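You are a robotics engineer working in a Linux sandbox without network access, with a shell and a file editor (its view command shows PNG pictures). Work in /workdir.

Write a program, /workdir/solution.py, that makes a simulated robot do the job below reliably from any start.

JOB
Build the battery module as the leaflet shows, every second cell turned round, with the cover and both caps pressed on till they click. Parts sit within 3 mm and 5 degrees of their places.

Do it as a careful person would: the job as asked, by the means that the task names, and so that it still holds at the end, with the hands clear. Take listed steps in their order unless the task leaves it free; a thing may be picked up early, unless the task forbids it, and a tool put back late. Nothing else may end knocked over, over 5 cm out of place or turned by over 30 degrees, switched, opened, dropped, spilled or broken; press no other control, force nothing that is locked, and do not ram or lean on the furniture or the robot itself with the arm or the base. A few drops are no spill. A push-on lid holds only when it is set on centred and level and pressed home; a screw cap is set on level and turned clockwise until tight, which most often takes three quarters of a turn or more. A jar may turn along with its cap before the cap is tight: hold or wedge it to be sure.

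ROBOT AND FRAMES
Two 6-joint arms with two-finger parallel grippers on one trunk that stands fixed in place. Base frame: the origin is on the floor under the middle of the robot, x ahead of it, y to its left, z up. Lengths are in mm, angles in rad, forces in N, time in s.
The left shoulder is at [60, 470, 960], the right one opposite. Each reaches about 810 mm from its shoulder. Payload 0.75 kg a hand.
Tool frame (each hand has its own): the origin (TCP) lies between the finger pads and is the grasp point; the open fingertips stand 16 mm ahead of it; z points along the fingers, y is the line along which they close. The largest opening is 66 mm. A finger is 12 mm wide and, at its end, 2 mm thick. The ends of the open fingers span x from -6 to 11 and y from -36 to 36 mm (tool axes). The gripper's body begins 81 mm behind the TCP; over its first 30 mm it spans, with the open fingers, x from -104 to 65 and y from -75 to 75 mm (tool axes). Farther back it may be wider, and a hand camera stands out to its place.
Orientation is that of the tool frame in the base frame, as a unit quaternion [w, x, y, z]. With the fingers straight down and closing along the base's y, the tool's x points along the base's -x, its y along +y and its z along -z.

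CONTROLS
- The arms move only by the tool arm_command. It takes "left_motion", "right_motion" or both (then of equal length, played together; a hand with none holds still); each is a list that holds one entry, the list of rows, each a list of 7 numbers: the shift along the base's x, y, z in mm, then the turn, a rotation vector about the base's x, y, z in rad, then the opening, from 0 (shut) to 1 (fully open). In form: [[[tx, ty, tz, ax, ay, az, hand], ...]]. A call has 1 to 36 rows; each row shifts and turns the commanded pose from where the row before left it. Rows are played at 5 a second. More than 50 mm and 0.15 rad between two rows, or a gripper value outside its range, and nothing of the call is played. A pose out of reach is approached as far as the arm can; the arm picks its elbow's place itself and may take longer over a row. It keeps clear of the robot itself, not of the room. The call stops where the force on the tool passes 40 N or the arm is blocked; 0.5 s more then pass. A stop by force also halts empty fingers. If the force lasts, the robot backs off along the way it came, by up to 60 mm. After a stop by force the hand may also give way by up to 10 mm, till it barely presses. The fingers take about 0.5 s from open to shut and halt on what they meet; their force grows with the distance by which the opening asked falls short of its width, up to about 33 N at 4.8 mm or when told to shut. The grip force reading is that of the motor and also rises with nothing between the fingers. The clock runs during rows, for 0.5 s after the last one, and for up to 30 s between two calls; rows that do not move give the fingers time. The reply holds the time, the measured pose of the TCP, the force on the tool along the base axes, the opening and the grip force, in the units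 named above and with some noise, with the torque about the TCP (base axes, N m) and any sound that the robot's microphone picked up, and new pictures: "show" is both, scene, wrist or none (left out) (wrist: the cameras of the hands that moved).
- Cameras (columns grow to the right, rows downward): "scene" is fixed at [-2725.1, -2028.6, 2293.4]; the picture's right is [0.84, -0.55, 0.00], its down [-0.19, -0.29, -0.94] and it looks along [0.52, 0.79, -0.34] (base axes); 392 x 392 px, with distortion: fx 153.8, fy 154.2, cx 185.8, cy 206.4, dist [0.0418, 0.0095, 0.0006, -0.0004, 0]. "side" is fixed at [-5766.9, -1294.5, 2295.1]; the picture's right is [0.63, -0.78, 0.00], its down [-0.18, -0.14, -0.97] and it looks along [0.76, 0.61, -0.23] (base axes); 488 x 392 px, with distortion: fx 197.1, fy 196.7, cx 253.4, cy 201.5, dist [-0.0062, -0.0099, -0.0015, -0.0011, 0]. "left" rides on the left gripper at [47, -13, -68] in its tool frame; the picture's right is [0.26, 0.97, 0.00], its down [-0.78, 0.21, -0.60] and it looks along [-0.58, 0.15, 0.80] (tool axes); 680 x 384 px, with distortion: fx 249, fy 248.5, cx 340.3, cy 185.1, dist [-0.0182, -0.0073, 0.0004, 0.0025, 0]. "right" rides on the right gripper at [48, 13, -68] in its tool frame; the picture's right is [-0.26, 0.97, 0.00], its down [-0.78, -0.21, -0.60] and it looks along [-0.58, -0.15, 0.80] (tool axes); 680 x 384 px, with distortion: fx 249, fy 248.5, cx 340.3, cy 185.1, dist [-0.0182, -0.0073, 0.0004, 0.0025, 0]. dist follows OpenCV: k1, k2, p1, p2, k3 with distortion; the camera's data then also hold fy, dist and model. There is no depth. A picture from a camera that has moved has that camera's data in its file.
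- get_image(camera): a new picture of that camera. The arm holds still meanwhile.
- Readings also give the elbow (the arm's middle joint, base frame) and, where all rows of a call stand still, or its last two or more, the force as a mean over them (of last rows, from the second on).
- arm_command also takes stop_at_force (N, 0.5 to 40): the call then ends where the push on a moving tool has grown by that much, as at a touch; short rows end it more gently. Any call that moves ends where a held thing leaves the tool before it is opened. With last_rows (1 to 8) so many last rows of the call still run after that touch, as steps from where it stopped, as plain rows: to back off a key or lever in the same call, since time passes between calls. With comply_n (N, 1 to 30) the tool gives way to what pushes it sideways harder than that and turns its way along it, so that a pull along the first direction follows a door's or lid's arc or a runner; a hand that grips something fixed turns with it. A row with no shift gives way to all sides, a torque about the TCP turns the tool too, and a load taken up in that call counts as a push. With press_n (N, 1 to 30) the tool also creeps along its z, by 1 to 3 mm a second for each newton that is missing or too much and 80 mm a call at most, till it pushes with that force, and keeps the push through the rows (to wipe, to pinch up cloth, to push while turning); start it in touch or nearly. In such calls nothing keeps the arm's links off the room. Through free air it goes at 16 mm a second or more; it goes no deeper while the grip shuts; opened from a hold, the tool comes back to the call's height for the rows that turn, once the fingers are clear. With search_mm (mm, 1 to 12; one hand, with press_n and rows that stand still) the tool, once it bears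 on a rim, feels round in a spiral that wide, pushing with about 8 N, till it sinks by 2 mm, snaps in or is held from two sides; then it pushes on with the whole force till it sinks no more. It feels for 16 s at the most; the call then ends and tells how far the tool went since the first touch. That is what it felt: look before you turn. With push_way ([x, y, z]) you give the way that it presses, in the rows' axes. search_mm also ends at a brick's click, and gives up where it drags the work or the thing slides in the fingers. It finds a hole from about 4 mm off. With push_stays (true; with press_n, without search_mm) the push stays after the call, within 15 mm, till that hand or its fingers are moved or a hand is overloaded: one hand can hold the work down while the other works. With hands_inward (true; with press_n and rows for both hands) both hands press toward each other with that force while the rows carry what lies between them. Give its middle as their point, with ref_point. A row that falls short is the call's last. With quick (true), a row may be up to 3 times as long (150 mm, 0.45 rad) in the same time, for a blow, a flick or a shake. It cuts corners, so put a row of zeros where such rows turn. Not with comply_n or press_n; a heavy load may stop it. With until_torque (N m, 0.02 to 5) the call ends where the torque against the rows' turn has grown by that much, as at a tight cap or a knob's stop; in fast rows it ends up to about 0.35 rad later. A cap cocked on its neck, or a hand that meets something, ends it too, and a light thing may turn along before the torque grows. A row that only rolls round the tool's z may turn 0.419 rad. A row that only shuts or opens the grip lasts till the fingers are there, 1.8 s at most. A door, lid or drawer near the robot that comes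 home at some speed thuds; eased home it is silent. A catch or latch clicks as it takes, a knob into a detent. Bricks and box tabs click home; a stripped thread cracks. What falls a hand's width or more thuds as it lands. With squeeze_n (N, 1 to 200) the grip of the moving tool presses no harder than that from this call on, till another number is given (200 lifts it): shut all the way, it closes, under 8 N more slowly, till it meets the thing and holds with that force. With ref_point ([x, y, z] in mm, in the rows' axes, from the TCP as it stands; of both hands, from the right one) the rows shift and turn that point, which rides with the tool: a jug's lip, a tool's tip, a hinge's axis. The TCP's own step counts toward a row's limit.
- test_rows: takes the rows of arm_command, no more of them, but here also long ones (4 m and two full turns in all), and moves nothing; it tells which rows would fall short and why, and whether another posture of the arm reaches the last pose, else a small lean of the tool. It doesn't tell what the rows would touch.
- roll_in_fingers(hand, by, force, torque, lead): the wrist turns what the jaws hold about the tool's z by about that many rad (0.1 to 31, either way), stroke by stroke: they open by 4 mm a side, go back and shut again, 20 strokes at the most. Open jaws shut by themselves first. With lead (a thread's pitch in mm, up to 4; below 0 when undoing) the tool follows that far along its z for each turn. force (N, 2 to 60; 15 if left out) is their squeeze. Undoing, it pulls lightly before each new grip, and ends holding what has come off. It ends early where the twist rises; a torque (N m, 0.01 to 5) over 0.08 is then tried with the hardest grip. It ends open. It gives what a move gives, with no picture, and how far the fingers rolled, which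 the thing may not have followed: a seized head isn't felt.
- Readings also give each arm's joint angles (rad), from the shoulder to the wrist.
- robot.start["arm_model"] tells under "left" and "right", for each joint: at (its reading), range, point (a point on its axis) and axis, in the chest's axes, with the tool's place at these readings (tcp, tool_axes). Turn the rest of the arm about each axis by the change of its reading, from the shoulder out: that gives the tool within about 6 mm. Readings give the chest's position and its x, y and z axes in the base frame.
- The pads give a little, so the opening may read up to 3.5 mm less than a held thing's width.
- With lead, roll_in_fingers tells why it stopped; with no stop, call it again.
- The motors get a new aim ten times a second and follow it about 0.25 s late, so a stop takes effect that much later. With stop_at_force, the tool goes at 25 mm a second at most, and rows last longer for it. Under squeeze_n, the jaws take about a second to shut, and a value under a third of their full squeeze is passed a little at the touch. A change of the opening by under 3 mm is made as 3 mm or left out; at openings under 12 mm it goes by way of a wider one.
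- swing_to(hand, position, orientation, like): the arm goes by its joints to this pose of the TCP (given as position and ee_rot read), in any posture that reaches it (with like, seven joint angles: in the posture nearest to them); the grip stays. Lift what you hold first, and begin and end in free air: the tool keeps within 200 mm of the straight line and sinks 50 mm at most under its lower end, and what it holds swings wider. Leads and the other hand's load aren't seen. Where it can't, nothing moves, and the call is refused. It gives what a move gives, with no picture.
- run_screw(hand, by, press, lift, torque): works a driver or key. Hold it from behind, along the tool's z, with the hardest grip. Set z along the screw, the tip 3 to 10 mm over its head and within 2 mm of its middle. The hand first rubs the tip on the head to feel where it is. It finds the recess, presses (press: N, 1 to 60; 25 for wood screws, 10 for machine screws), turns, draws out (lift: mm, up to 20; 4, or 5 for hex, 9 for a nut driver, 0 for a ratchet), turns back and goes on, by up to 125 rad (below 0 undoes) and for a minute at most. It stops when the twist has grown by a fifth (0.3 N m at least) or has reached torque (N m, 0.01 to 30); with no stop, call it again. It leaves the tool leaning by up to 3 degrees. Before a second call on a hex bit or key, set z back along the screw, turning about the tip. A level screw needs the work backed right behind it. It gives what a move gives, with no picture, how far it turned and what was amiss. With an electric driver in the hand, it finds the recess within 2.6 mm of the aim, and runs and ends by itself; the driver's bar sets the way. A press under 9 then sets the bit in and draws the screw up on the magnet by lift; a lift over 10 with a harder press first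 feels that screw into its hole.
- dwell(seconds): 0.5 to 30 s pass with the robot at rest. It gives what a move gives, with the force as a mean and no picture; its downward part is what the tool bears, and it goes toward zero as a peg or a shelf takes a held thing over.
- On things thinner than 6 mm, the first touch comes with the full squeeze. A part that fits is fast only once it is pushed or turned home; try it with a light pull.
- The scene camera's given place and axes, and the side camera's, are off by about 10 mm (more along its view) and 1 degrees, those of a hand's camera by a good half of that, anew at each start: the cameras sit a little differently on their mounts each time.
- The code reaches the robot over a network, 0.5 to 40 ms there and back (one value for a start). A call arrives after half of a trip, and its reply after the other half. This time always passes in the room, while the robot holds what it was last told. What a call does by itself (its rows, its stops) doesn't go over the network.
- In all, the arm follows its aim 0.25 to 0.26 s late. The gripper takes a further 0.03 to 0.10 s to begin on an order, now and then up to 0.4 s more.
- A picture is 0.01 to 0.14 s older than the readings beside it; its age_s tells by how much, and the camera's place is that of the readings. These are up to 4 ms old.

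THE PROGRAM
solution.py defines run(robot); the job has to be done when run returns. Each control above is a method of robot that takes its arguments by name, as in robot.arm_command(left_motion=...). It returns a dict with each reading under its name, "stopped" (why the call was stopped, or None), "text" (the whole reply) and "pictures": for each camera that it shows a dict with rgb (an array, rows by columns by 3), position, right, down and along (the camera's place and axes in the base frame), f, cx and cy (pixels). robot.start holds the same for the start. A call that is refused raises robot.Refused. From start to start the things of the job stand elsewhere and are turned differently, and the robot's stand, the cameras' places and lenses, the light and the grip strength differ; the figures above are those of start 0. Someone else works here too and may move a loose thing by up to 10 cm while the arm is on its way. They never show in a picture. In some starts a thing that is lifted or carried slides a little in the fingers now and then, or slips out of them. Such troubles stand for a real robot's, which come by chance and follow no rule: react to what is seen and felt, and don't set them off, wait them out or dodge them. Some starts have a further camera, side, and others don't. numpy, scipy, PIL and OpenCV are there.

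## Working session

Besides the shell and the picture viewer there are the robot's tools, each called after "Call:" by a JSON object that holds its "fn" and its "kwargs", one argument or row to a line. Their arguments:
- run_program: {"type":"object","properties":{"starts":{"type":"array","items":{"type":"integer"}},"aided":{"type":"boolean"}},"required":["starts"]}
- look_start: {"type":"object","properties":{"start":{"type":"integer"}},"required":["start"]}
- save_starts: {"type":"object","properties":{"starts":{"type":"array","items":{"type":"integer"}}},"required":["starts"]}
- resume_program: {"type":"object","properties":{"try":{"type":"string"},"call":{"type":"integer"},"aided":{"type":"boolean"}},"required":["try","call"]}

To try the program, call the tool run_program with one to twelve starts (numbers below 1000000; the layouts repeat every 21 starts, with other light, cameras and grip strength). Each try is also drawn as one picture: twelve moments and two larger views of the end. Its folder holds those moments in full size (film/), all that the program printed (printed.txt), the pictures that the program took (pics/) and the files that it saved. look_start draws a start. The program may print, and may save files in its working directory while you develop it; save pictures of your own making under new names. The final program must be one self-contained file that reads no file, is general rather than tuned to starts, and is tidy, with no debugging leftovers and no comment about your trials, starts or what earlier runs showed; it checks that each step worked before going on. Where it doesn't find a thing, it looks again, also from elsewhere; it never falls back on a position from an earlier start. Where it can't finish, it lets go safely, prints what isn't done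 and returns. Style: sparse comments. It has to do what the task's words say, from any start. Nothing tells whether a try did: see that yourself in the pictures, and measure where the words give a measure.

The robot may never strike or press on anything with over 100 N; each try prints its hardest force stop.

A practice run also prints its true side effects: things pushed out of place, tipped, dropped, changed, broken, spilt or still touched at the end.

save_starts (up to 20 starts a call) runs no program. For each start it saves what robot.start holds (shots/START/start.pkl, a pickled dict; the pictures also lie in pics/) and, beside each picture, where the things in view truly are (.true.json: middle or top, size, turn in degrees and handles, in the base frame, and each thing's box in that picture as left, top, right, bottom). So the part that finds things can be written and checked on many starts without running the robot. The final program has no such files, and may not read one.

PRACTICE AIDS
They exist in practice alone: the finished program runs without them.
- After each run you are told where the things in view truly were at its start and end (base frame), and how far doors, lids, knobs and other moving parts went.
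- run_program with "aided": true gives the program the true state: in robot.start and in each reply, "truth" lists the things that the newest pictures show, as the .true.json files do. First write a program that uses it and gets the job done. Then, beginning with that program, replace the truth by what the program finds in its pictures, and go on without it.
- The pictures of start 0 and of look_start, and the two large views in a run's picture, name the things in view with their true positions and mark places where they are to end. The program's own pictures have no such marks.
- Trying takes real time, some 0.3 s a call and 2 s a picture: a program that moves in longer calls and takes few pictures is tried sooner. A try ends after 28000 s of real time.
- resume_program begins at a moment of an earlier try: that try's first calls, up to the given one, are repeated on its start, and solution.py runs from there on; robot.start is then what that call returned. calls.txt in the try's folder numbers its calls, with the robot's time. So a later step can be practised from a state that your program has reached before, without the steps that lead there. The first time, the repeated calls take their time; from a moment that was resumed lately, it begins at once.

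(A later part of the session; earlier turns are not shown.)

```bash
cd /workdir; cat src/h_steps.py src/i_job.py | tail -c +29001; cat src/f_world.py
```

```text
not go home is left to be picked up again."""
        found = False
        for attempt in range(4):
            felt = (attempt > 0 or step.kind in CLICKING + ("link",)) and self.press(step)
            shown = self.inspect(step)
            if step.kind == "cell" and step.thing.favour < -8:
                found = True
                break
            step.done = felt or shown and step.kind not in CLICKING
            if step.done:
                return
            found = self.locate(step)
            distance, angle, proud = step.offset(self.world)
            if found and (distance ** 2 - proud ** 2 > 3.5 ** 2 or angle > 0.15) or not found and attempt:
                break
        pose = step.thing.pose @ (HALF_TURN if step.thing.favour < -8 else frame())
        dbg("UNDO", found)  # DBG
        self.world.remove(step.thing)
        self.world.fallen.add(step.kind)
        self.world.lost[step.kind], step.thing = pose[:2, 3], None
        if found:
            self.world.add(Thing(step.kind, pose, IN_SEAT))

    def recover(self, step):
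        """Notes a setback, and where a part has left the fingers."""
        for arm in self.arms:
            held = arm.held
            if held and arm.holds():
                held.setbacks += 1
            elif held:
                T, arm.held = arm.tool() @ held.pose, None
                self.world.fallen.add(held.kind)
                self.world.lost[held.kind] = T[:2, 3]
                if norm((T - step.place(self.world))[:2, 3]) < 15:
                    self.expect(step, step.seat(self.world))
                dbg("DROPPED", held.kind, T[:3, 3])  # DBG

    def achieve(self, step):
        for arm in self.arms:
            arm.snaps = 0
        for _ in range(ATTEMPTS):
            checkpoint(self, step.name)  # DBG
            carrier = next((arm for arm in self.arms if arm.held), None)
            try:
                if carrier:
                    self.unload(carrier, step)
                elif not self.world.all("case"):
                    self.hunt("case")
                elif step.thing is None:
                    self.fetch(step)
                else:
                    self.finish(step)
            except Trouble as trouble:
                dbg("TROUBLE", str(trouble)[:100])  # DBG
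                self.recover(step)
            if step.done:
                return
        raise Stuck(f"the {step.name} does not get into its place")

    def leave(self):
        """Lets go of what is still held, as low down as can be, and takes the hands away."""
        for arm in sorted(self.arms, key=lambda arm: arm is not self.active):
            if arm.held:
                with suppress(Trouble):
                    self.put_away(arm)
            if arm.held:
                with suppress(Trouble):
                    self.shift(arm, shifted(arm.tool(), -self.headroom(arm) * UP), 4)
                self.release(arm, 8)
            for _ in range(3):
                with suppress(Trouble):
                    self.park(arm)
                    break
                with suppress(Trouble):
                    self.shift(arm, shifted(arm.tool(), 50 * UP))


def run(robot):
    job = Job(robot)
    try:
        job.survey()
        for step in job.steps:
            job.achieve(step)
    except (Stuck, Trouble, np.linalg.LinAlgError) as reason:
        print("Stopped:", reason)
    job.leave()
    undone = [step.name for step in job.steps if not step.done]
    print("Not done: " + ", ".join(undone) if undone else "The battery module is built.")
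# ---------------------------------------------------------------- what is where

Sighting = namedtuple("Sighting", "arm q thing pose information gradient")
ARM_SPREAD = np.array([5, 5, 5, 0.012, 0.012, 0.004, 0.015, 0.015, 0.015, 0.05, 0.05, 0.05,
                       0.7, 0.7, 0.7, 0.005, 0.005, 0.005])
ON_TABLE = np.array([300, 300, 0.1, 0.001, 0.001, 3])
TUMBLED = np.array([30, 30, 12, 0.3, 0.3, 0.3])
NEARBY = np.array([3, 3, 0.1, 0.001, 0.001, 0.05])
ROUGHLY = np.array([15, 15, 0.1, 0.001, 0.001, 0.5])
NOISE = np.diag(np.array([0.25, 0.25, 0.3, 0.003, 0.003, 0.002]) ** 2)
PLAY = np.diag(np.array([0.5, 0.5, 0.1, 0.001, 0.001, 0.005]) ** 2)
MAP_STEP = 5.0


class Thing:
    """A part at rest. Once it has moved, a new Thing stands for it."""

    def __init__(self, kind, pose, spread=ON_TABLE, loose=True):
        self.kind, self.shape, self.loose = kind, SHAPES[kind], loose
        self.pose = self.anchor = pose
        self.prior = np.diag(np.asarray(spread, float) ** -2.0)
        if loose:
            A = np.kron(np.eye(2), pose[:3, :3])
            self.prior = A.T @ self.prior @ A
        self.index, self.seen, self.favour, self.stray = None, 0.0, 0.0, False

    def upright(self):
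        return self.pose[2, 2] > 0.98

    def on_mat(self):
        return self.pose[2, 3] < TABLE + 9

    def middle(self):
        return apply(self.pose, self.shape.middle)


class World:
    def __init__(self, arms):
        self.arms, self.things, self.past, self.sightings = arms, [], [], []
        self.covariance = np.diag(np.tile(ARM_SPREAD, len(arms)) ** 2)
        self.settled = 0
        self.grid = np.stack(np.meshgrid(*(np.arange(*AREA[:, k], MAP_STEP) for k in (0, 1)), indexing="ij"), -1)
        self.mat = np.zeros(self.grid.shape[:2])
        self.table, self.boards, self.lost, self.fallen = None, [], {}, set()

    def add(self, thing):
        thing.index = len(self.covariance)
        self.covariance = np.pad(self.covariance, (0, 6))
        self.covariance[-6:, -6:] = np.linalg.inv(thing.prior)
        self.things.append(thing)
        return thing

    def remove(self, thing):
        if thing in self.things:
            self.things.remove(thing)
            self.past.append(thing)

    def renew(self, thing):
        self.remove(thing)
        own = slice(thing.index, thing.index + 6)
        fresh = Thing(thing.kind, thing.pose, loose=thing.loose)
        fresh.prior, fresh.seen, fresh.favour = np.linalg.inv(self.covariance[own, own] + PLAY), thing.seen, thing.favour
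        return self.add(fresh)

    def all(self, kind):
        return [thing for thing in self.things if thing.kind == kind]

    def lacking(self):
        """The kinds of which a part has not been found."""
        have = [t.kind for t in self.things] + [arm.held.kind for arm in self.arms if arm.held]
        if "stand" not in have and "separator" not in have:
            return [k for k in KINDS if have.count(k) < KINDS[k][0] and k not in ("stand", "separator")]
        return [k for k in KINDS if have.count(k) < KINDS[k][0] and k != "rack"]

    def linearise(self, arm, q, pose):
        """A pose as the camera has it, and how that changes with the arm's errors."""
        tool, base = arm.pose(q), arm.base()
        J = np.c_[adjoint(base), arm.jacobian(q, np.zeros(3)), adjoint(tool)]
        first = 18 * self.arms.index(arm)
        return inv(tool @ arm.mount) @ pose, -adjoint(inv(pose)) @ J, np.arange(first, first + 18)

    def adjust(self, rounds):
        """Bundle adjustment of the arms' errors and the things' poses."""
        things = self.things + self.past
        for _ in range(rounds):
            H, g = np.zeros_like(self.covariance), np.zeros(len(self.covariance))
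            for i, arm in enumerate(self.arms):
                own = np.arange(18 * i, 18 * i + 18)
                H[own, own], g[own] = ARM_SPREAD ** -2.0, -arm.errors * ARM_SPREAD ** -2.0
            for thing in things:
                own = slice(thing.index, thing.index + 6)
                H[own, own], g[own] = thing.prior, thing.prior @ log(inv(thing.pose) @ thing.anchor)
            for i, s in enumerate(self.sightings):
                pose, J, columns = self.linearise(s.arm, s.q, s.thing.pose)
                J, columns = np.c_[J, np.eye(6)], np.r_[columns, s.thing.index + np.arange(6)]
                r = log(inv(pose) @ s.pose) + s.gradient
                w = 1 / (1 + r @ s.information @ r / 30) if i < self.settled else 1
                H[np.ix_(columns, columns)] += w * J.T @ s.information @ J
                g[columns] += w * J.T @ s.information @ r
            self.covariance, self.settled = np.linalg.inv(H), len(self.sightings)
            step = self.covariance @ g
            for i, arm in enumerate(self.arms):
                arm.errors = arm.errors + step[18 * i:18 * i + 18]
            for thing in things:
                thing.pose = thing.pose @ exp(step[thing.index:thing.index + 6])

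    def scene(self, arm, view, without=None):
        items = [(t.shape, inv(view.pose) @ t.pose) for t in self.things if t is not without]
        return items + ([(arm.held.shape, inv(arm.mount) @ arm.held.pose)] if arm.held else [])

    def measure(self, arm, view, thing, start=None):
        """Fits a thing to the picture and keeps the sighting if it is good."""
        expected, J, columns = self.linearise(arm, view.q, thing.pose)
        J, columns = np.c_[J, np.eye(6)], np.r_[columns, thing.index + np.arange(6)]
        spread = 2 * J @ self.covariance[np.ix_(columns, columns)] @ J.T + 4 * NOISE
        doubt = np.sqrt(np.trace(spread[:3, :3])) * view.focal[0] / norm(apply(expected, thing.shape.middle))
        reaches = (7, 3, 3) if start is not None else (5, 3) if doubt < 2 else (10, 5, 3) if doubt < 6 else (24, 12, 6, 3)
        others = self.scene(arm, view, thing)
        fit = view.fit(thing.shape, expected, spread, others, reaches, start)
        if fit is None or fit.match < 0.55 or fit.hits < 12:
            return False
        shown, alike, _ = view.agreement([(thing.shape, fit.pose)] + others)
        if thing.kind == "separator" and not thing.loose:  # only its thin top shows
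            thing.stray |= view.stray(fit.pose, others) > 25
            alike += 0.4 * (fit.match > 0.75)
        if shown < 0.15 * thing.loose or alike < 0.6:
            return False
        H = fit.information / 2
        soft = np.linalg.solve(np.eye(6) + H @ NOISE, H)
        offset = np.linalg.solve(H + 1e-3 * np.linalg.inv(spread), fit.gradient / 2)
        self.sightings.append(Sighting(arm, view.q, thing, fit.pose, (soft + soft.T) / 2, offset))
        thing.seen += fit.match * min(shown, 0.8)
        if thing.kind in ("cell", "cover"):
            thing.favour += view.favour([(thing.shape, fit.pose)] + others)
        view.measured.add(thing)
        return True

    def observe(self, arm, view, kinds=KINDS):
        """Checks the known things against a picture, and searches it for those that are lacking."""
        view.pose = arm.pose(view.q) @ arm.mount
        gone = []
        for thing in sorted(self.things, key=lambda t: -norm(t.shape.high - t.shape.low)):
            items = [(thing.shape, inv(view.pose) @ thing.pose)] + self.scene(arm, view, thing)
            shown, alike, bare = view.agreement(items)
            if shown < (0.2 if thing.loose else 0.02) or norm(items[0][1][:3, 3]) > 620 or thing in view.measured:
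                continue
            before = self.covariance[18 * self.arms.index(arm) + 11, 18 * self.arms.index(arm) + 11]
            if self.measure(arm, view, thing):
                if before > 0.01 ** 2:
                    self.adjust(2)
                    view.pose = arm.pose(view.q) @ arm.mount
            elif shown > 0.45 and (bare > 0.3 or thing.seen < 0.6) and thing.loose:
                gone.append(thing)
        for thing in gone:
            self.remove(thing)
            self.lost[thing.kind] = thing.middle()[:2]
        if self.settled < len(self.sightings):
            self.adjust(2)
        view.pose = arm.pose(view.q) @ arm.mount
        for kind in self.lacking():
            if kind in kinds:
                self.discover(arm, view, kind)
        for thing in [t for t in self.things if t.loose and t.favour < -8]:
            self.remove(thing)
            self.measure(arm, view, self.add(Thing(thing.kind, thing.pose @ HALF_TURN, NEARBY)))

    def take_stock(self, views):
        """Searches the pictures for the large parts first, since bits of them can pass for small ones."""
        for kinds in (("case", "rack", "cover", "cell"), KINDS):
            for arm, view in views:
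                self.observe(arm, view, kinds)
        for arm, view in views:
            self.map(arm, view)
        self.chart()

    def unexplained(self, arm, view, by_colour=False):
        """The pixels that no known thing covers, or also those where it has another colour."""
        _, index, faces = view.draw(self.scene(arm, view), (0, 0), view.size, 1)
        covered = (index > 0) & (SUITS[faces[index, 1].astype(int), view.hues] > 0.3 if by_colour else True)
        return view.free & (cv2.dilate(np.uint8(covered), np.ones((3, 3), np.uint8)) == 0)

    def tumbled(self, arm, view, kind, free):
        """Parts in any pose, each fitted both as lying on the table and as leaning, with how well they fit."""
        shape, others, found = SHAPES[kind], self.scene(arm, view), []
        for rest in [UPRIGHT] + FALLS.get(kind, []):
            for quality, pose in search(view, free, kind, rest)[:3]:
                for spread in [ON_TABLE] * (rest.height is None) + [TUMBLED] * (kind not in SMALL):
                    limits = np.linalg.inv(Thing(kind, pose, np.minimum(spread, TUMBLED / 2) + NOISE.diagonal() ** 0.5).prior)
                    fit = view.fit(shape, inv(view.pose) @ pose, limits, others, (6, 3, 3) if kind in SMALL else (24, 12, 6, 3, 3))
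                    if fit is None or fit.hits < 20 or apply(view.pose @ fit.pose, shape.vertices)[:, 2].min() < TABLE - 6:
                        continue
                    shown, alike, _ = view.agreement([(shape, fit.pose)] + others)
                    merit = fit.match * min(alike + 0.1, 1) * min(shown + 0.6, 1) - 0.06 * (spread is TUMBLED)
                    thing = Thing(kind, view.pose @ fit.pose if spread is TUMBLED else pose, spread)
                    thing.start = fit.pose
                    found.append((merit + 0.1, thing))
        return found

    def discover(self, arm, view, kind):
        free = self.unexplained(arm, view, kind in self.fallen)
        found = [(2, Thing(kind, stand.pose @ T)) for stand in self.all("stand") for T in RACK if kind == "separator"]
        if kind in self.fallen:
            found += self.tumbled(arm, view, kind, free)
        else:
            found += [(quality, Thing(kind, pose, loose=kind != "case")) for quality, pose in search(view, free, kind)]
        for quality, thing in sorted(found, key=lambda f: -f[0]):
            if quality < 0.74 or kind not in self.lacking():
                return
            parts, pose = [thing], thing.pose
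            if kind in SMALL and not on_mat(view, free, SHAPES[kind], pose):
                continue
            if kind == "rack":
                parts = [Thing("stand", pose)] + [Thing("separator", pose @ T) for T in RACK]
                fit = view.fit(SHAPES[kind], inv(view.pose) @ pose, np.diag([10, 10, 5, 0.03, 0.03, 0.1]) ** 2,
                               self.scene(arm, view), (10, 5, 3))
                if fit is None or fit.match < 0.6:
                    continue
                for part in parts:
                    part.start = fit.pose @ inv(pose) @ part.pose
            if any(norm((t.middle() - p.middle())[:2]) < 22 for t in self.things for p in parts if t.kind != "stand"):
                continue
            for part in parts:
                self.add(part)
            if sum(self.measure(arm, view, p, getattr(p, "start", inv(view.pose) @ p.pose)) for p in parts) > len(parts) / 2:
                self.adjust(2)
                view.pose = arm.pose(view.q) @ arm.mount
            else:
                del self.things[-len(parts):], self.sightings[self.settled:]
                self.covariance = self.covariance[:parts[0].index, :parts[0].index]

    def map(self, arm, view):
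        """Tallies where the bare mat shows, and tells where it does from close by."""
        P = apply(inv(view.pose), np.dstack([self.grid, np.full(self.mat.shape, TABLE)]))
        u = np.rint(view.pixel(P)).astype(int)
        inside = (P[..., 2] > 40) & (norm(P) < 750) & ((u >= 0) & (u < view.size)).all(-1)
        x, y = u[inside].T
        tally = np.zeros(self.mat.shape)
        tally[inside] = self.unexplained(arm, view)[y, x] * np.where(view.hues[y, x] == GREEN, 1, -0.5)
        self.mat += tally
        return (tally > 0) & (norm(P) < 480)

    def on_table(self, points):
        return self.table[tuple(np.clip((points - AREA[0]) // MAP_STEP, 0, np.array(self.table.shape) - 1).astype(int).T)]

    def chart(self):
        """Finds the table's outline, and takes what else stands on it for a board that leans back."""
        outline = np.zeros(self.mat.shape, np.uint8)
        cv2.fillConvexPoly(outline, cv2.convexHull(cv2.findNonZero(cv2.erode(np.uint8(self.mat >= 1), np.ones((3, 3))))), 1)
        self.table = outline > 0
        other = cv2.morphologyEx(np.uint8((self.mat < -0.9) & self.table), cv2.MORPH_OPEN, np.ones((7, 25), np.uint8))
        count, labels = cv2.connectedComponents(other)
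        self.boards = []
        for label in range(1, count):
            columns = np.flatnonzero((labels == label).any(0))
            x, y = self.grid[(labels == label)[:, columns].argmax(0), columns].T
            inner = slice(len(x) // 6, len(x) - len(x) // 6)
            slope, foot = np.polyfit(y[inner] - y.mean(), x[inner], 1)
            if np.ptp(y) > 250 and abs(slope) < 0.6 and foot > 450:
                pose = planar(foot - 5, y.mean(), TABLE, -np.arctan(slope)) @ frame(R=turn(1, 0.4))
                self.boards.append((pose, np.array([[(0, 200), (-np.ptp(y) / 2, np.ptp(y) / 2), (0, 310)]])))
                self.table &= labels != label
```

```bash
cd /workdir; cat src/b_shapes.py; cat src/e_arm.py
```

```text
# ---------------------------------------------------------------- shapes of the parts

PAINT = dict(mat=(70, 145, 108), blue=(38, 105, 205), red=(215, 55, 50), black=(38, 38, 40), white=(225, 225, 225),
             vent=(105, 105, 108), steel=(140, 140, 138), case=(160, 160, 160), floor=(190, 190, 195),
             wood=(185, 105, 45), yellow=(230, 215, 95), orange=(245, 140, 55), copper=(170, 95, 48),
             cover=(95, 98, 110), handle=(75, 78, 88), pit=(35, 60, 45), ring=(55, 55, 60), hole=(12, 12, 12))
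PAINTS = list(PAINT)
PITCH, POST = 33.0, 30.0


def hull(points, paint):
    points = np.asarray(points, float)
    solid, faces, seen = ConvexHull(points), [], []
    for plane in solid.equations:
        if all(np.abs(plane - other).max() > 1e-4 for other in seen):
            seen.append(plane)
            V = points[solid.vertices]
            V = V[np.abs(V @ plane[:3] + plane[3]) < 1e-4]
            D = V - V.mean(0)
            faces.append((V[np.argsort(np.arctan2(D @ np.cross(plane[:3], D[0]), D @ D[0]))], paint))
    return faces


def corners(x0, x1, y0, y1, z0, z1):
    return np.array(list(itertools.product((x0, x1), (y0, y1), (z0, z1))), float)


def box(x0, x1, y0, y1, z0, z1, paint):
    return hull(corners(x0, x1, y0, y1, z0, z1), paint)


def stack(levels, paint):
    return hull([(a * x, b * y, z) for x, y, z in levels for a in (1, -1) for b in (1, -1)], paint)


def circle(x, y, z, r, n):
    a = np.arange(n) * 2 * np.pi / n
    return np.c_[x + r * np.cos(a), y + r * np.sin(a), np.full(n, z)]


def lathe(x, levels, paint, n):
    return hull(np.vstack([circle(x, 0, z, r, n) for r, z in levels]), paint)


def patch(x0, x1, y0, y1, z, paint):
    return [(np.array([(x0, y0, z), (x1, y0, z), (x1, y1, z), (x0, y1, z)], float), paint)]


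def sticker(x0, y0, x1, y1, z0, z1, paint):
    return [(np.array([(x0, y0, z0), (x0, y0, z1), (x1, y1, z1), (x1, y1, z0)], float), paint)]


class Shape:
    """Flat faces to draw, and boxes to keep clear of. The origin is the middle of the foot."""

    def __init__(self, faces, boxes, turns):
        self.vertices = np.vstack([V for V, _ in faces])
        self.cuts = np.cumsum([0] + [len(V) for V, _ in faces])
        normals = np.array([np.cross(V, np.roll(V, -1, 0)).sum(0) for V, _ in faces])
        self.normals = normals / norm(normals)[:, None]
        self.paints = np.array([PAINTS.index(paint) for _, paint in faces])
        self.boxes = np.array(boxes, float).reshape(-1, 3, 2)
        self.turns = turns  # how many yaws look alike; 0: all
        self.low, self.high = self.vertices.min(0), self.vertices.max(0)
        self.middle = (self.low + self.high) / 2


def case_shape():
    faces = patch(-48, 48, -66, 66, 4.2, "floor") + box(-59.2, 59.2, -99.3, 99.3, -8, 0, "case")
    boxes = [(-59, 59, -100, 100, -8, 0), (-59, 59, -82, 82, 0, 10), (-46, 46, -64, 64, 0, 23)]
    for s in (1, -1):
        end = [(72, 0), (72, 98.4), (70.4, 100), (66, 100), (63.8, 97.8), (63.8, 0)]
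        faces += hull([(x, s * y, z) for x in (-49.5, 49.5) for y, z in end], "case")
        side = [(49.5, 0), (49.5, 61.2), (49.2, 61.2), (47.2, 59.2), (47.2, 0)]
        faces += hull([(s * x, y, z) for y in (-64, 64) for x, z in side], "case")
        faces += box(s * 49.5, s * 59, -81.7, 81.7, 0, 10, "wood") + box(-59, 59, s * 72, s * 81.7, 0, 10, "wood")
        boxes += [(-49.5, 49.5, s * 68 - 4, s * 68 + 4, 0, 100), (s * 48 - 1.5, s * 48 + 1.5, -64, 64, 0, 61)]
    for y in (-PITCH, 0, PITCH):
        faces += box(-47.2, 47.2, y - 1.5, y + 1.5, 0, 23.2, "black")
    for k in range(4):
        y = (1.5 - k) * PITCH
        faces += sticker(-49.7, y - 12, -49.7, y + 12, 33.9, 56.1, "red" if k % 2 else "black")
        faces += sticker(-49.8, y - 6.5, -49.8, y + 6.5, 43.5, 46.5, "white")
        faces += sticker(-49.8, y - 1.5, -49.8, y + 1.5, 38.5, 51.5, "white") * (k % 2)
    return Shape(faces, boxes, 1)


def cell_shape():
    faces = stack([(45, 14, 0), (45, 14, 92.5), (43.5, 12.5, 94)], "blue") + box(-43.6, 43.6, -12.6, 12.6, 94, 95, "white")
    faces += patch(-8, 8, -4.5, 4.5, 95.2, "vent")
    boxes = [(-45, 45, -14, 14, 0, 96)]
    for s, paint in ((1, "red"), (-1, "black")):
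        faces += box(s * 17, s * 43.1, -12.2, 12.2, 95, 96.1, paint) + lathe(s * POST, [(6.6, 96), (6.6, 98.7)], paint, 16)
        faces += [(circle(s * POST, 0, 98.8, 6.6, 16), "steel")]
        faces += lathe(s * POST, [(3.2, 98.8), (3.2, 109.5), (1.6, 110.8)], "steel", 8)
        faces += sticker(s * 30.4, s * 14.1, -s * 30.4, s * 14.1, 46.3, 77.1, "white")
        boxes.append((s * POST - 3, s * POST + 3, -3, 3, 96, 111))
    return Shape(faces, boxes, 1)


def separator_shape():
    faces = box(-44.5, 44.5, -1.5, 1.5, 0, 74.3, "yellow")
    faces += stack([(12, 1.5, 74.3), (12, 1.5, 90.5), (9.3, 1.5, 93.2)], "yellow")
    return Shape(faces, [(-44.5, 44.5, -1.5, 1.5, 0, 74.3), (-12, 12, -1.5, 1.5, 74, 93)], 2)


def stand_shape():
    faces = box(-35, 35, -85, 85, 0, 5.8, "wood")
    for y, s in itertools.product((-60, 0, 60), (1, -1)):
        faces += box(-34.7, 34.7, y + s * 2, y + s * 9.2, 5.8, 30, "wood")
    return Shape(faces, [(-35, 35, -85, 85, 0, 30)], 2)


def link_shape():
    faces = stack([(8.1, 9, 3), (8.1, 9, 14.5), (6.6, 7.5, 16)], "orange")
    for s in (1, -1):
        faces += box(0, s * 26, -9, 9, 0, 3, "copper") + [(circle(s * PITCH / 2, 0, 3.05, 4.2, 12), "pit")]
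    return Shape(faces, [(-26, 26, -9, 9, 0, 3), (-8, 8, -9, 9, 3, 16)], 2)


def cover_shape():
    faces = box(-53.5, 53.5, -76, 76, 0, 33, "cover") + patch(21.7, 44.2, -50.3, 50.3, 33.2, "white")
    faces += stack([(4, 28, 33), (7, 25, 33), (4, 28, 48), (7, 25, 48), (4, 25, 51)], "handle")
    for s, ring in ((1, "ring"), (-1, "red")):
        for radius, z, paint in ((16.5, 33.2, ring), (8.3, 33.22, "cover"), (7.1, 33.24, "hole")):
            faces.append((circle(-POST, s * 1.5 * PITCH, z, radius, 24), paint))
    return Shape(faces, [(-53.5, 53.5, -76, 76, 0, 33), (-7, 7, -28, 28, 33, 51)], 1)


def cap_shape(paint):
    faces = lathe(0, [(11.95, 5.8), (11.95, 19.9), (10, 22)], paint, 20) + lathe(0, [(5.8, 0), (6.6, 0.6), (6.6, 5.8)], paint, 16)
    return Shape(faces, [(-10.5, 10.5, -10.5, 10.5, 0, 22)], 0)


def joined(shape, others):
    faces = [(apply(T, s.vertices[a:b]), PAINTS[paint]) for s, T in [(shape, frame())] + others
             for a, b, paint in zip(s.cuts, s.cuts[1:], s.paints)]
    return Shape(faces, shape.boxes, shape.turns)


SHAPES = {"case": case_shape(), "cell": cell_shape(), "separator": separator_shape(), "stand": stand_shape(),
          "link": link_shape(), "cover": cover_shape(), "black cap": cap_shape("black"), "red cap": cap_shape("red")}
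RACK = [planar(0, y, 6) for y in (-60, 0, 60)]
SHAPES["rack"] = joined(SHAPES["stand"], [(SHAPES["separator"], T) for T in RACK])

# Edges of a finger in the tool frame, with y counted from its pad.
FINGER = np.array([[(8.87, 2.27, 16), (20.12, 26.28, -40)], [(-0.78, -0.08, 16), (8.87, -0.08, 16)],
                   [(-29.29, 7.83, -62), (-0.78, -0.12, 16)]])
KNUCKLE = np.array([(x, y, z) for y in (5, 28) for x, z in ((20, -38), (27, -44), (30, -52), (29, -62))]
                   + [(-29, 8, -62), (-29, 20, -62)], float)
# ---------------------------------------------------------------- arms

OPEN = 66.0
STIFFNESS = np.array([43.0, 265.0, 227.0, 90.0, 75.0, 90.0])
PLAYS = np.array([(-2.5, 0, -1.5, -3, -3.8, -3), (2.5, 0, 11.5, 3, 2.5, 3)]) * 1e-3
SAG = np.array([0, 0, 1.3, 11, 15, 0]) * 1e-3  # rad for each N m of weight
JITTER = np.array([1.3, 2.2, 2.5, 5.0, 5.0, 4.0]) * 1e-3
STRENGTH, RESERVE = 17.3, 1.0  # the torque, in N m, up to which the shoulder rises readily, and what more it may
SUBSETS = [np.flatnonzero(bits) for bits in itertools.product((0, 1), repeat=6)][1:]


def stairs(before, path, dragging):
    """Postures, and whether each is a stair.

    With the arm nearly straight, the friction of shoulder and elbow turning against each other
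    reads as a collision. There they take turns, the rising one first unless the table is to bear the load.
    """
    for q in path:
        d = q - before
        if min(q[2], before[2]) < (1.2 if dragging else 0.95) and d[1] * d[2] < 0 and min(abs(d[1]), abs(d[2])) > 3e-4:
            half, waiting = before + d / 2, 1 + int((d[2] > 0) != dragging)
            half[[waiting, 3 - waiting]] = before[waiting], q[3 - waiting]
            half[4] -= (half[1] + half[2] - before[1] - before[2] - (d[1] + d[2]) / 2) * np.cos(q[3])
            yield half, True
            yield q, True
        else:
            yield q, False
        before = q


class Arm:
    """One arm: its calibration, and joint-level control that allows for sag and friction."""

    def __init__(self, robot, side):
        self.robot, self.side = robot, side
        self.errors = np.zeros(18)  # base pose, joint offsets, tool pose
        self.opening, self.strength = 1.0, STRENGTH
        self.learnt = np.zeros((2, 6))
        self.take(robot.start)
        self.aim, self.lost = self.q.copy(), True
        self.held, self.snaps = None, 0
        view = View(robot.start["pictures"][side])
        self.told_mount = inv(self.read) @ view.read
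        self.mount, self.mount_match = view.find_mount(self.told_mount, self.width)

    def take(self, reply):
        side = self.side
        q = np.array(reply[side + "_joint angles"])[[0, 1, 3, 4, 5, 6]] * SIGN[side]
        w, x, y, z = reply[side + "_ee_rot"]
        self.read = frame(reply[side + "_position"], Rotation.from_quat([x, y, z, w]).as_matrix())
        T, axes, points = chain(q)  # the tool's position is read more finely than the joints
        J = np.vstack([np.cross(axes, T[:3, 3] - points).T / 160, axes.T])
        r = np.r_[(self.read[:3, 3] - SHOULDER[side] - T[:3, 3]) / 160, rotvec(self.read[:3, :3] @ T[:3, :3].T)]
        self.q = q + np.linalg.solve(J.T @ J + np.eye(6), J.T @ r)
        self.width = reply[side + "_width"]
        self.force = np.array(reply.get(side + "_mean force", reply[side + "_wrist_force"]))
        self.reply = reply

    def call(self, control, **arguments):
        try:
            self.take(getattr(self.robot, control)(**arguments))
        except self.robot.Refused as refusal:
            raise Trouble(str(refusal)) from refusal
        self.snaps += "snap" in self.reply["text"]

    def base(self):
        return shifted(exp(self.errors[:6]), SHOULDER[self.side])

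    def pose(self, q):
        return self.base() @ chain(q + self.errors[6:12])[0] @ exp(self.errors[12:])

    def forearm(self, q):
        q = q + self.errors[6:12]
        return self.base() @ frame(chain(q)[2][..., 3, :], turn(2, q[..., 0]) @ turn(1, q[..., 1] + q[..., 2]))

    def joints(self, T):
        return inverse(inv(self.base()) @ T @ inv(exp(self.errors[12:]))) - self.errors[6:12]

    def tool(self):
        return self.pose(self.q)

    def view(self):
        view = View(self.reply["pictures"][self.side])
        view.free &= view.outside_fingers(self.mount, self.width)
        view.q = inverse(frame(self.read[:3, 3] - SHOULDER[self.side], (view.read @ inv(self.told_mount))[:3, :3]))
        return view

    def jacobian(self, q, point):
        _, axes, points = chain(q + self.errors[6:12])
        base = self.base()
        axes = axes @ base[:3, :3].T
        return np.vstack([np.cross(axes, point - apply(base, points)).T, axes.T])

    def weight(self):
        return self.held.weight if self.held else 0.0

    def overload(self, q, weight):
        """How much more torque it takes to raise the shoulder with this weight in the hand than there is."""
        return np.maximum(shoulder_torque(q, weight)[1] - self.strength, 0) * (weight > 0)

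    def borne(self, q, dragging):
        """The weight that the arm bears; when dragging, the table bears what is too much for the shoulder."""
        empty, each = shoulder_torque(q, 0)[1], shoulder_torque(q, 1)[1] - shoulder_torque(q, 0)[1]
        return np.clip((self.strength - 0.5 - empty) / each, 0, self.weight()) if dragging else self.weight()

    def lag(self, q, way, dragging=False):
        """How far each joint is off its command while it moves the given way (1, -1, or 0 for at ease)."""
        weight = self.borne(q, dragging)
        sag = self.jacobian(q, self.pose(q)[:3, 3])[2] * -1e-3 * (weight + 3) * SAG
        edges = PLAYS + sag + np.outer((-0.33, 0.33), np.abs(sag))
        edges[:, 1] = np.array(shoulder_torque(q, weight)) / STIFFNESS[1]
        forward, backward = edges + self.learnt
        return forward * (1 + way) / 2 + backward * (1 - way) / 2

    def play(self, aims, rest=1, look=False):
        """Commands these joint angles one after the other, a row each or more."""
        rows, before = [], self.aim
        for aim in aims:
            for n in itertools.count(1):
                T = chain(np.linspace(before, aim, n + 1))[0]
                steps = [np.r_[b[:3, 3] - a[:3, 3], rotvec(b[:3, :3] @ a[:3, :3].T)] for a, b in zip(T, T[1:])]
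                if all(norm(s[:3]) < 48 and norm(s[3:]) < 0.145 for s in steps):
                    break
            rows += zip(steps, np.linspace(before, aim, n + 1)[1:])
            before = aim
        rows += [(np.zeros(6), before)] * rest
        for i in range(0, len(rows), 36):
            part = rows[i:i + 36]
            motion = [[[float(v) for v in step] + [float(self.opening)] for step, _ in part]]
            show = "wrist" if look and i + 36 >= len(rows) else "none"
            TRACE["aims"] = self.side, self.weight(), self.learnt.copy(), self.q, self.aim, np.array([a for _, a in part])  # DBG
            self.call("arm_command", show=show, **{self.side + "_motion": motion})
            self.aim = part[-1][1]
            if self.reply["stopped"] or "out of reach" in self.reply["text"]:
                self.aim, self.lost = self.q - np.clip(0, self.lag(self.q, 1), self.lag(self.q, -1)), True
                return False
        return True

    def swing(self, q):
        """Goes by the joints to an absolute command."""
        aim = q - self.lag(q, 0)
        T = shifted(chain(aim)[0], SHOULDER[self.side])
        x, y, z, w = Rotation.from_matrix(T[:3, :3]).as_quat().tolist()
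        like = np.insert(aim * SIGN[self.side], 2, 0).tolist()
        self.call("swing_to", hand=self.side, position=T[:3, 3].tolist(), orientation=[w, x, y, z], like=like)
        self.aim, self.lost = aim, bool(self.reply["stopped"])

    def follow(self, path, learn=0.0, rest=0, look=False, dragging=False):
        """Runs along a list of joint angles, leading each joint by its friction, and eases off at the end."""
        if self.lost:
            with suppress(Trouble):
                self.swing(self.q)
        aims, at, last = [], self.q, np.zeros(6)
        for q, stair in stairs(self.q, np.minimum(path, HIGH), dragging):
            way = np.sign(q - at) * (np.abs(q - at) > 3e-4)
            at, last = np.where(way, q, at), np.where(way, way, last)
            lead = np.where((way == 0) & stair & [0, 1, 1, 0, 0, 0], -0.3 * last, last)
            aims += [at - self.lag(q, lead, dragging)] * (3 if stair else 1)
        aims += aims[-1:] * 2 + [at - self.lag(at, 0, dragging)]
        if np.abs(at - self.q).max() < 0.04:
            aims = np.where(last == 0, self.aim, aims)
        start = self.q
        done = self.play(aims, rest, look)
        needed = shoulder_torque(self.q, self.weight())[1]
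        if self.weight() and not dragging and self.q[1] > at[1] + 0.02 and 0 < self.strength - needed < 2:
            self.strength = max(needed - 0.6, STRENGTH - 2.5)
            dbg("weak", self.strength)  # DBG
        elif done and learn and not self.lost:
            miss = np.clip(self.q - at, -0.012, 0.012)
            change = np.where(np.abs(self.q - start) < 5e-4, miss - 1e-3 * last, learn * miss)
            for j in np.flatnonzero(last):
                self.learnt[int(last[j] < 0), j] += change[j]
            self.learnt = np.clip(self.learnt, -0.015, 0.015)
        return done

    def glide(self, legs, speed=40.0, dragging=False, **options):
        """Runs along legs of joint angles, easing into and out of each; speed is in mm a row."""
        path = []
        for leg in legs:
            change = np.diff(leg, axis=0)
            spare = np.maximum(self.strength + 1.2 - shoulder_torque(leg[1:], self.borne(leg[1:], dragging))[1], 0.8)
            steps = np.max([norm(np.diff(self.pose(leg)[:, :3, 3], axis=0)), 330 * np.abs(change).max(1),
                            -100 * speed * change[:, 1] / spare], 0)
            s = np.r_[0, np.cumsum(steps)]
            if s[-1] > 0.5:
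                u = np.linspace(0, 1, int(1.4 * s[-1] / speed) + 3)[1:]
                u = s[-1] * (0.4 * u + 0.3 - 0.3 * np.cos(np.pi * u))
                path += list(np.transpose([np.interp(u, s, q) for q in leg.T]))
        return self.follow(path or [self.q], dragging=dragging, **options)

    def dip(self, depth):
        """Lowers the hand by the shoulder alone, which keeps it from straying sideways."""
        angle = -depth / self.jacobian(self.q, self.tool()[:3, 3])[2, 1]
        return self.follow([self.q + angle * s * np.eye(6)[1] for s in (1 / 3, 2 / 3, 1)])

    def lean(self, q, tip, force):
        """Bears straight down with this force on what the tip touched in the posture q, and resists its sliding."""
        point = apply(self.pose(q), tip)
        J = self.jacobian(q, point)
        slid = np.clip((apply(self.tool(), tip) - point) * (1, 1, 0), -5, 5)
        aim = q - self.lag(q, 0) - J[2] * force * 1e-3 / STIFFNESS - np.linalg.solve(J, np.r_[1.5 * slid, 0, 0, 0]) * (force > 0)
        return self.play(np.linspace(self.aim, aim, 5)[1:], 4)

    def grip(self, width, rows=4, look=False):
        self.opening = np.clip(width / OPEN, 0, 1)
        return self.play([], rows, look)

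    def holds(self):
        return self.width > max(self.held.width - 5, 0.6)

    def error(self, goal, held):
        return log(inv(goal) @ self.tool() @ held)

    def settle(self, goal, held, tolerance, tries=10):
        """Nudges single joints till the frame held (in the tool) lies at the goal within the tolerance."""
        tolerance = np.array(tolerance, float)
        for _ in range(tries):
            e = self.error(goal, held) / tolerance
            if np.abs(e).max() < 1:
                return True
            J = np.kron(np.eye(2), goal[:3, :3].T) @ self.jacobian(self.q, goal[:3, 3]) / tolerance[:, None]
            best, weak = (e @ e, None), self.overload(self.q, self.weight()) > RESERVE
            for use in SUBSETS:
                A = J[:, use]
                step = -np.linalg.solve(A.T @ A + 300 * np.eye(len(use)), A.T @ e)
                cost = ((e + A @ step) ** 2).sum() + 0.3 * ((A * JITTER[use]) ** 2).sum() + 300 * step @ step
                step = np.bincount(use, step, 6)
                if cost < best[0] and np.abs(step).max() > 5e-4 and not (weak and step[1] < 0):
                    best = cost, step
            if best[1] is None or not self.follow([self.q + best[1]], learn=0.4):
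                break
        return np.abs(self.error(goal, held) / tolerance).max() < 1
```

```bash
cd /workdir; cat src/d_search.py; cat dev/fake.py; cat dev/inject.py dev/sol_collect.py dev/sol_std.py dev/drops.py
```

```text
# ---------------------------------------------------------------- searching a picture

# Per kind: how many there are, the grid step of the search, and the hues that must be near.
KINDS = {"case": (1, 7, [ORANGE]), "rack": (1, 7, [YELLOW]), "cover": (1, 7, [RED, WHITE]), "cell": (4, 5, [BLUE]),
         "separator": (3, 4, [YELLOW]), "stand": (1, 7, [ORANGE]), "link": (3, 3, [ORANGE]),
         "red cap": (1, 3, [RED]), "black cap": (1, 3, [DARK])}
SMALL = ("link", "red cap", "black cap")
HEIGHT = {"case": 8.0, "separator": 6.0}
# How a part can come to rest: turned by degrees about an axis, and so high over the table if it leans on something.
Rest = namedtuple("Rest", "axis degrees height", defaults=[None])
UPRIGHT = Rest(0, 0)
FALLS = {"cell": [Rest(0, 90), Rest(1, 90), Rest(0, 25, 0), Rest(0, 55, 0), Rest(0, 110, 0), Rest(1, 25, 0), Rest(1, 60, 0)],
         "separator": [Rest(0, 90), Rest(0, 40, 24), Rest(0, 68, 0), Rest(0, 110, 0)], "link": [Rest(0, 90), Rest(0, 180)],
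         "red cap": [Rest(1, 90), Rest(0, 180)], "black cap": [Rest(1, 90), Rest(0, 180)]}
AREA = np.array([(170.0, -900.0), (1000.0, 750.0)])
BEARINGS, ELEVATIONS = 16, np.radians([30, 52, 75])


def rest_pose(kind, rest):
    """A part's pose over the table's origin."""
    if rest == UPRIGHT:
        return planar(0, 0, TABLE + HEIGHT.get(kind, 0.0))
    shape, R = SHAPES[kind], turn(rest.axis, np.radians(rest.degrees))
    return frame(np.r_[-(R @ shape.middle)[:2], TABLE + (rest.height or 0) - (shape.vertices @ R[2]).min()], R)


@lru_cache(None)
def templates(kind, rest):
    """For each way of looking at a part: points on it and just beside it, and the hues that suit them."""
    shape, T = SHAPES[kind], rest_pose(kind, rest)
    middle, size = apply(T, shape.middle), norm(shape.high - shape.low)
    lens, rng = Lens(36000 / size, 36000 / size, 80, 80, 160, 160), np.random.default_rng(0)
    rim = int(np.clip(600 / size, 4, 14))
    beside = np.where(SUITS[np.unique(shape.paints[shape.paints != PAINTS.index("pit")])].max(0) > 0.5, 0.1, 0.5)
    beside[GREEN] = 1
    hidden = 0.75 * (np.arange(8) == YELLOW) * (kind == "stand")
    points, suits = [], []
    for bearing, elevation in itertools.product(np.arange(BEARINGS) * 2 * np.pi / BEARINGS, ELEVATIONS):
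        R = turn(2, bearing) @ turn(1, -np.pi / 2 - elevation)
        camera = frame(middle - 300 * R[:, 2], R)
        depth, index, faces = lens.draw([(shape, inv(camera) @ T)], (0, 0), (160, 160), 1)
        paint = faces[index, 1].astype(int)
        weight = (paint > 0) / np.sqrt(np.bincount(paint.ravel())[paint] + 200)
        inside = rng.choice(paint.size, 72, p=weight.ravel() / weight.sum())
        gap = cv2.distanceTransform(np.uint8(paint == 0), cv2.DIST_L2, 3)
        outside = rng.choice(np.flatnonzero((gap > 0.6 * rim) & (gap <= rim)), 48)
        depth = np.where(paint > 0, depth, cv2.dilate(depth, np.ones((2 * rim + 3,) * 2, np.uint8)))
        order = rng.permutation(120)
        chosen = np.r_[inside, outside][order]
        u = np.c_[chosen % 160, chosen // 160].astype(float)
        points.append(apply(camera, lens.ray(u) / depth.ravel()[chosen, None]))
        suits.append(np.vstack([SUITS[paint.ravel()[inside]], np.tile(beside, (48, 1))])[order])
    return np.float32(points), np.float32(np.maximum(suits, hidden))


def score(view, hues, kind, rest, places, count):
    """How well the hues (8: hidden) suit a part at each of these places (x, y, yaw)."""
    points, suits = templates(kind, rest)
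    suits = np.dstack([suits, np.full(suits.shape[:2], 0.42, np.float32)])
    to_camera, scores = np.float32(inv(view.pose)), []
    for part in np.array_split(np.float32(places), len(places) * count // 200000 + 1):
        d = view.pose[:2, 3] - part[:, :2]
        bearing = np.rint((np.arctan2(d[:, 1], d[:, 0]) - part[:, 2]) * BEARINGS / 2 / np.pi).astype(int) % BEARINGS
        elevation = np.arctan2(view.pose[2, 3] - TABLE - 30, norm(d))
        way = bearing * len(ELEVATIONS) + np.abs(elevation[:, None] - ELEVATIONS).argmin(1)
        T = to_camera @ np.float32(frame(np.c_[part[:, :2], np.zeros(len(part))], turn(2, part[:, 2])))
        u = np.clip(np.rint(view.pixel(apply(T, points[way, :count]))), 0, view.size - 1).astype(int)
        scores.append(suits[way[:, None], np.arange(count), hues[u[..., 1], u[..., 0]]].mean(1))
    return np.concatenate(scores)


def search(view, free, kind, rest=UPRIGHT):
    """Likely poses of a part in the free pixels, best first."""
    shape, (_, step, needed), T = SHAPES[kind], KINDS[kind], rest_pose(kind, rest)
    hues = np.where(free, view.hues, 8)
    hues[[0, -1]] = hues[:, [0, -1]] = 8
    grid = np.stack(np.meshgrid(*(np.arange(*AREA[:, k], step) for k in (0, 1)), indexing="ij"), -1)
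    P = apply(inv(view.pose), np.dstack([grid, np.full(grid.shape[:2], apply(T, shape.middle)[2])]))
    u = np.clip(np.rint(view.pixel(P)), 0, view.size - 1).astype(int)
    seen = np.where((P[..., 2] > 40) & (norm(P) < 750), hues[u[..., 1], u[..., 0]], 8)
    size = norm(np.ptp(apply(T, shape.vertices), axis=0)[:2])
    seeds = cv2.dilate(np.uint8((seen != GREEN) & (seen != 8)), np.ones((3, 3), np.uint8)) > 0
    for hue in needed + [GREEN]:
        seeds &= cv2.blur(np.float32(seen == hue), (int(size / step) + 3,) * 2) > (0.1 if hue == GREEN else 0.008)
    if not seeds.any():
        return []
    turns = 1 if rest.degrees % 180 else shape.turns
    sweep = 2 * np.pi / turns if turns else 0.1
    yaws = np.arange(-0.4, 0.41, 0.1) if kind == "case" else np.arange(0, sweep, 2.2 * step / size)
    places = np.array([np.c_[grid[seeds], np.full(seeds.sum(), yaw)] for yaw in yaws]).reshape(-1, 3)
    places = places[np.argsort(-score(view, hues, kind, rest, places, 16))[:4000]]
    scores, found = score(view, hues, kind, rest, places, 120), []
    while len(found) < 6 and scores.max() > 0.62:
        place = places[scores.argmax()]
        for scale in (0.6, 0.3):
            near = place + np.mgrid[-2:3, -2:3, -2:3].reshape(3, -1).T * scale * np.array([step, step, 1.6 * step / size])
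            fine = score(view, hues, kind, rest, near, 120)
            place = near[fine.argmax()]
        found.append((fine.max(), planar(place[0], place[1], 0, place[2] * (turns > 0)) @ T))
        scores[norm(places[:, :2] - place[:2]) < max(18, 0.3 * size)] = 0
    return sorted(found, key=lambda f: -f[0])


def on_mat(view, free, shape, pose):
    """Whether the mat shows all round a small part."""
    x, y, _ = apply(pose, shape.middle)
    u = view.pixel(apply(inv(view.pose), circle(x, y, TABLE, norm(shape.high - shape.low) / 2 + 12, 40)))
    u = np.rint(u[((u > 0) & (u < view.size - 1)).all(1)]).astype(int)
    hues = view.hues[u[:, 1], u[:, 0]][free[u[:, 1], u[:, 0]]]
    return len(hues) > 12 and (hues == GREEN).mean() > 0.68
"""offline kinematic dry run of the whole job from a run's first checkpoint: fake.py mode seeds run..  (mode: plain, move, lie)"""
import sys;sys.path.insert(0,'/workdir/dev')
from shim import *
import shim
from data import ck
OUT=[];CUR={}
def dbg(*a):
    if a[0]=='pick': OUT.append(f"{a[2][0]}{a[7][5:]}"+('~%.1f'%a[5][0] if a[5][0] else '')+('' if a[6] else '>')+('P' if a[8]==6.4 else '')+a[10][:1])
    if a[0]=='draw in': OUT.append('{%s}'%a[2][6:].replace('0.00','')) 
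    if a[0]=='TROUBLE': OUT.append('!'+a[1][:22])
    if os.environ.get('V'): print(*map(fmt,a))
main.dbg=dbg;main.snap=main.checkpoint=lambda *a:None;main.true=lambda s:''
def follow(s,path,learn=0,rest=0,look=False,dragging=False):
    path=np.array(path);P=np.vstack([s.q,path])
    if path[:,2].min()<0.58 and CUR.get('warn')!='q':OUT.append('[q2 %.2f]'%path[:,2].min());CUR['warn']='q'
    over=s.overload(P[1:],s.weight())*(np.diff(P[:,1])<-1e-3)
    if not dragging and over.max()>1.6: OUT.append('[over %.1f]'%over.max())
    g=room(s,path,hand_balls(s.width,None),solids(CUR['job'].world,CUR.get('skip',[]))).min()
    if g<-4: OUT.append('[hit %.0f]'%g)
    s.q=np.minimum(path[-1],HIGH);CUR['calls']+=1;return True
def grip(s,width,rows=4,look=False):
    s.width=min(width,66) if width else CUR.pop('w',0);return True
class V: pass
def see(s,arm):
    v=V();v.measured=set(s.world.things);v.pose=arm.tool()@arm.mount;v.bare=np.zeros(s.world.mat.shape,bool);return v
_g=Job.grasp
def grasp(s,plan,held,hover): CUR['w']=held.width;return _g(s,plan,held,hover)
def lean(s,q,tip,f): s.snaps+=1;s.q=q;return True
_d=Arm.dip
def dip(s,d):
    if s.width==0: return True
    return _d(s,d)
_p=Job.press
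def press(s,step): CUR['skip']=[step.thing];_p(s,step);s.expect(step,step.seat(s.world));return True
Arm.follow,Arm.grip,Arm.play,Arm.lean,Arm.dip=follow,grip,lambda s,*a,**k:True,lean,dip
Job.see,Job.check_grip,Job.inspect,Job.grasp,Job.press=see,lambda *a,**k:None,lambda *a:True,grasp,press
def nohunt(s,kind): raise Stuck('lacking '+kind)
Job.hunt=nohunt
def load(run):
    job=pickle.load(open(sorted(glob.glob(f'/workdir/runs/{run}/ck/*'))[0],'rb'))[1];job.steps=leaflet_steps();job.eyes=[];job.world.fallen=set()
    last=ck(run+'/ck/*')
    for t in job.world.things: t.shape=SHAPES[t.kind];t.stray=False
    for k in job.world.lacking():
        for t in last.world.past+last.world.things:
            if t.kind==k and t.loose and k in job.world.lacking() and t.seen>0.3 and all(norm((t.pose-u.pose)[:2,3])>25 for u in job.world.things): job.world.add(Thing(k,t.pose))
    return job
def disturb(job,mode,rng):
    w=job.world;c=[t for t in w.things if t.loose and t.kind not in('stand','separator')] if mode=='move' else w.all(mode[4:] or 'cell')
    t=c[rng.integers(len(c))];w.remove(t)
    for _ in range(500):
        a=rng.uniform(0,7);d=rng.uniform(40,100)*np.array([np.cos(a),np.sin(a),0]);P=shifted(t.pose,d)
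        if mode!='move':
            yaw=np.arctan2(t.pose[1,0],t.pose[0,0])+rng.normal(0,.3 if t.kind=='cell' else 2)+np.pi*rng.integers(2)
            P=planar(*(t.pose[:2,3]+d[:2]*(1 if t.kind!='separator' else 1.6)),0,yaw)@rest_pose(t.kind,1+rng.integers(len(FALLS[t.kind]))*(t.kind!='cell' or rng.random()<.3))
        if clearance(P[None],part_balls(t.kind),solids(w),False)[0]>12 and w.on_table(apply(P,t.shape.vertices)[:,:2]).all() and min(norm(P[:2,3]-p[:2]) for p in SHOULDER.values())<720: break
    w.add(Thing(t.kind,P));return t.kind,P[:2,3].astype(int)
if __name__=='__main__':
  mode,seeds=sys.argv[1],range(*map(int,sys.argv[2].split(':')))
  for run in sys.argv[3:]:
    for seed in seeds:
        job=load(glob.glob(f'/workdir/runs/*_start{run}')[0].split('/')[-1]);CUR.update(job=job,calls=0,warn=None);OUT.clear();t0=time.time();what=''
        if mode!='plain': what=disturb(job,mode,np.random.default_rng(seed*1000+int(run)))
        res='ok'
        try:
            for step in job.steps:
                if what and job.steps.index(step)>max(i for i,s in enumerate(job.steps) if s.kind==what[0]): break
                if what and step.kind!=what[0]:
                    c=[t for t in job.world.all(step.kind) if t.loose]
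                    if c: job.world.remove(c[0])
                    job.expect(step,step.place(job.world));continue
                job.achieve(step);OUT.append('|')
        except Stuck as e: res='STUCK '+str(e)
        o=' '.join(k if n==1 else f'{k}x{n}' for k,n in ((k,len(list(g))) for k,g in itertools.groupby(OUT))).replace(' |',',')
        if res!='ok' or '!' in o or '[' in o or not os.environ.get('Q'): print(run,'L%d'%(int(run)%21),seed,*what,res,o[:230],'%.0fs'%(time.time()-t0),flush=True)
"""practice only: opens the fingers in mid-move, to try the recovery from drops"""
import numpy as np
class Dropper:
    def __init__(s,robot): s.r=robot;s.start=robot.start;s.Refused=robot.Refused;s.left=None;s.job=None
    def __getattr__(s,k): return getattr(s.r,k)
    def arm_command(s,**kw):
        key=[k for k in kw if k.endswith('_motion')][0];side=key[:-7];rows=kw[key][0]
        arm=s.job and next(a for a in s.job.arms if a.side==side)
        if s.left is None or not arm.held or not arm.held.firm or rows[-1][6]>0: return s.r.arm_command(**kw)
        if s.left>=len(rows):
            s.left-=len(rows);return s.r.arm_command(**kw)
        k,s.left=s.left,None;w=min((arm.width+7)/66,1)
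        rows=rows[:k]+[r[:6]+[w] for r in (rows[k:k+2]+[[0.]*7]*2)[:2]]
        s.r.arm_command(show='none',**{key:[rows[:36]]})
        s.r.arm_command(show='none',**{key:[[[0.]*6+[w]]*3]})
        r=s.r.arm_command(show='none',**{key:[[[0.]*7]*4]});r=dict(r);r['stopped']='INJECTED: the held thing left the tool'
        return r
import sys
sys.path.insert(0,'/workdir/dev')
from shim import *
from inject import Dropper
def run(robot):
    D=Dropper(robot);job,S,resumed=begin(D);D.job=job;w=job.world
    rng=np.random.default_rng(int(os.getcwd().split('_start')[-1]))
    job.survey();real=Job.see
    def see(s,arm): checkpoint(s,'LOOK');return real(s,arm)
    def nope(*a): raise Stuck('reached')
    Job.insert=nope
    for step in job.steps[::-1]:
        step.on=();w.fallen=set()
        if not [t for t in w.all(step.kind) if t.loose]: continue
        D.left=int(rng.integers(4,12) if rng.random()<.5 else rng.integers(14,40))
        try:
            for _ in range(4):
                c=next((a for a in job.arms if a.held),None)
                job.unload(c,step) if c else job.fetch(step)
        except (Trouble,Stuck) as e: dbg('TROUBLE',str(e)[:60])
        D.left=None;c=next((a for a in job.arms if a.held),None)
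        if not c: continue
        if c.holds(): job.release(c,6);c.held=None;T=c.tool()
        else: T=c.tool()@c.held.pose;c.held=None
        dbg('DROPPED',step.kind,T[:3,3]);w.fallen={step.kind};w.lost[step.kind]=T[:2,3];old=set(w.things);eyes=[]
        Job.see=see
        try:
            for d in (300,230):
                v=job.look_at(np.r_[T[:2,3],TABLE+10],(d,d+90),eyes)
                if v: eyes.append(v.pose[:3,3])
        except Trouble as e: dbg('TROUBLE',str(e)[:60])
        Job.see=real
        tr=[t for t in S.newest if KIND.get(t['name'])==step.kind]
        if tr:
            t=min(tr,key=lambda t:norm(np.array(t['centre'])[:2]-T[:2,3]));dbg('REST',step.kind,'h=%.0f'%(T[2,3]-TABLE),np.array(t['centre'])-np.r_[T[:2,3],TABLE],'tilt',t.get('tilt'),'found',[np.degrees(np.arccos(min(u.pose[2,2],1))).round() for u in w.things if u not in old and u.kind==step.kind])
        for u in w.things:
            if u not in old and u.kind==step.kind: u.loose=False
    print('finished')
import sys
sys.path.insert(0,'/workdir/dev')
from shim import *
def run(robot):
    job,S,resumed=begin(robot)
    try:
        if not resumed: job.survey()
        dbg('lacking',job.world.lacking(),[b[0][:3,3] for b in job.world.boards])
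        for step in job.steps:
            if not step.done: job.achieve(step)
        job.leave()
        dbg('FINISHED');print('finished')
    except Exception: dbg(traceback.format_exc());print(traceback.format_exc()[-40:])
import sys;sys.path.insert(0,'/workdir/dev')
from data import *
import re
def drops(pat='038*'):
    for d in sorted(glob.glob('/workdir/runs/'+pat)):
        cur=None
        for l in open(d+'/log.txt'):
            m=re.match(r'(\d+) DROPPED (.*) \((.*)\)',l)
            if m: cur=dict(run=d,n=int(m[1]),kind=m[2],at=np.array(m[3].split(),float),looks=[]);yield cur
            m=re.match(r'(\d+) == LOOK',l)
            if m: cur['looks'].append(glob.glob(f'{d}/ck/{int(m[1]):04d}_*')[0])
def look(f):
    job=pickle.load(open(f,'rb'))[1];arm=job.active
    for t in job.world.things: t.shape=SHAPES[t.kind]
    v=arm.view();v.pose=arm.pose(v.q)@arm.mount;return job,arm,v
if __name__=='__main__':
    tiles=[]
    for c in list(drops()):
        if not c['looks'] or c['kind'] not in sys.argv[1].split(','): continue
        job,arm,v=look(c['looks'][0]);u=v.pixel(apply(inv(v.pose),np.r_[c['at'][:2],TABLE+20])).astype(int)
        r=int(sys.argv[2]);im=np.pad(np.uint8(v.image),((r,r),(r,r),(0,0)))[u[1]:u[1]+2*r,u[0]:u[0]+2*r][::-1,::-1]
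        im=cv2.resize(np.ascontiguousarray(im),(240,240));cv2.putText(im,f"{c['run'][-3:]}:{c['n']}",(3,14),0,.5,(255,255,255),1);tiles.append(im)
    tiles+=[tiles[0]*0]*(-len(tiles)%6)
    Image.fromarray(np.vstack([np.hstack(tiles[i:i+6]) for i in range(0,len(tiles),6)])).save('/tmp/m.png')
```

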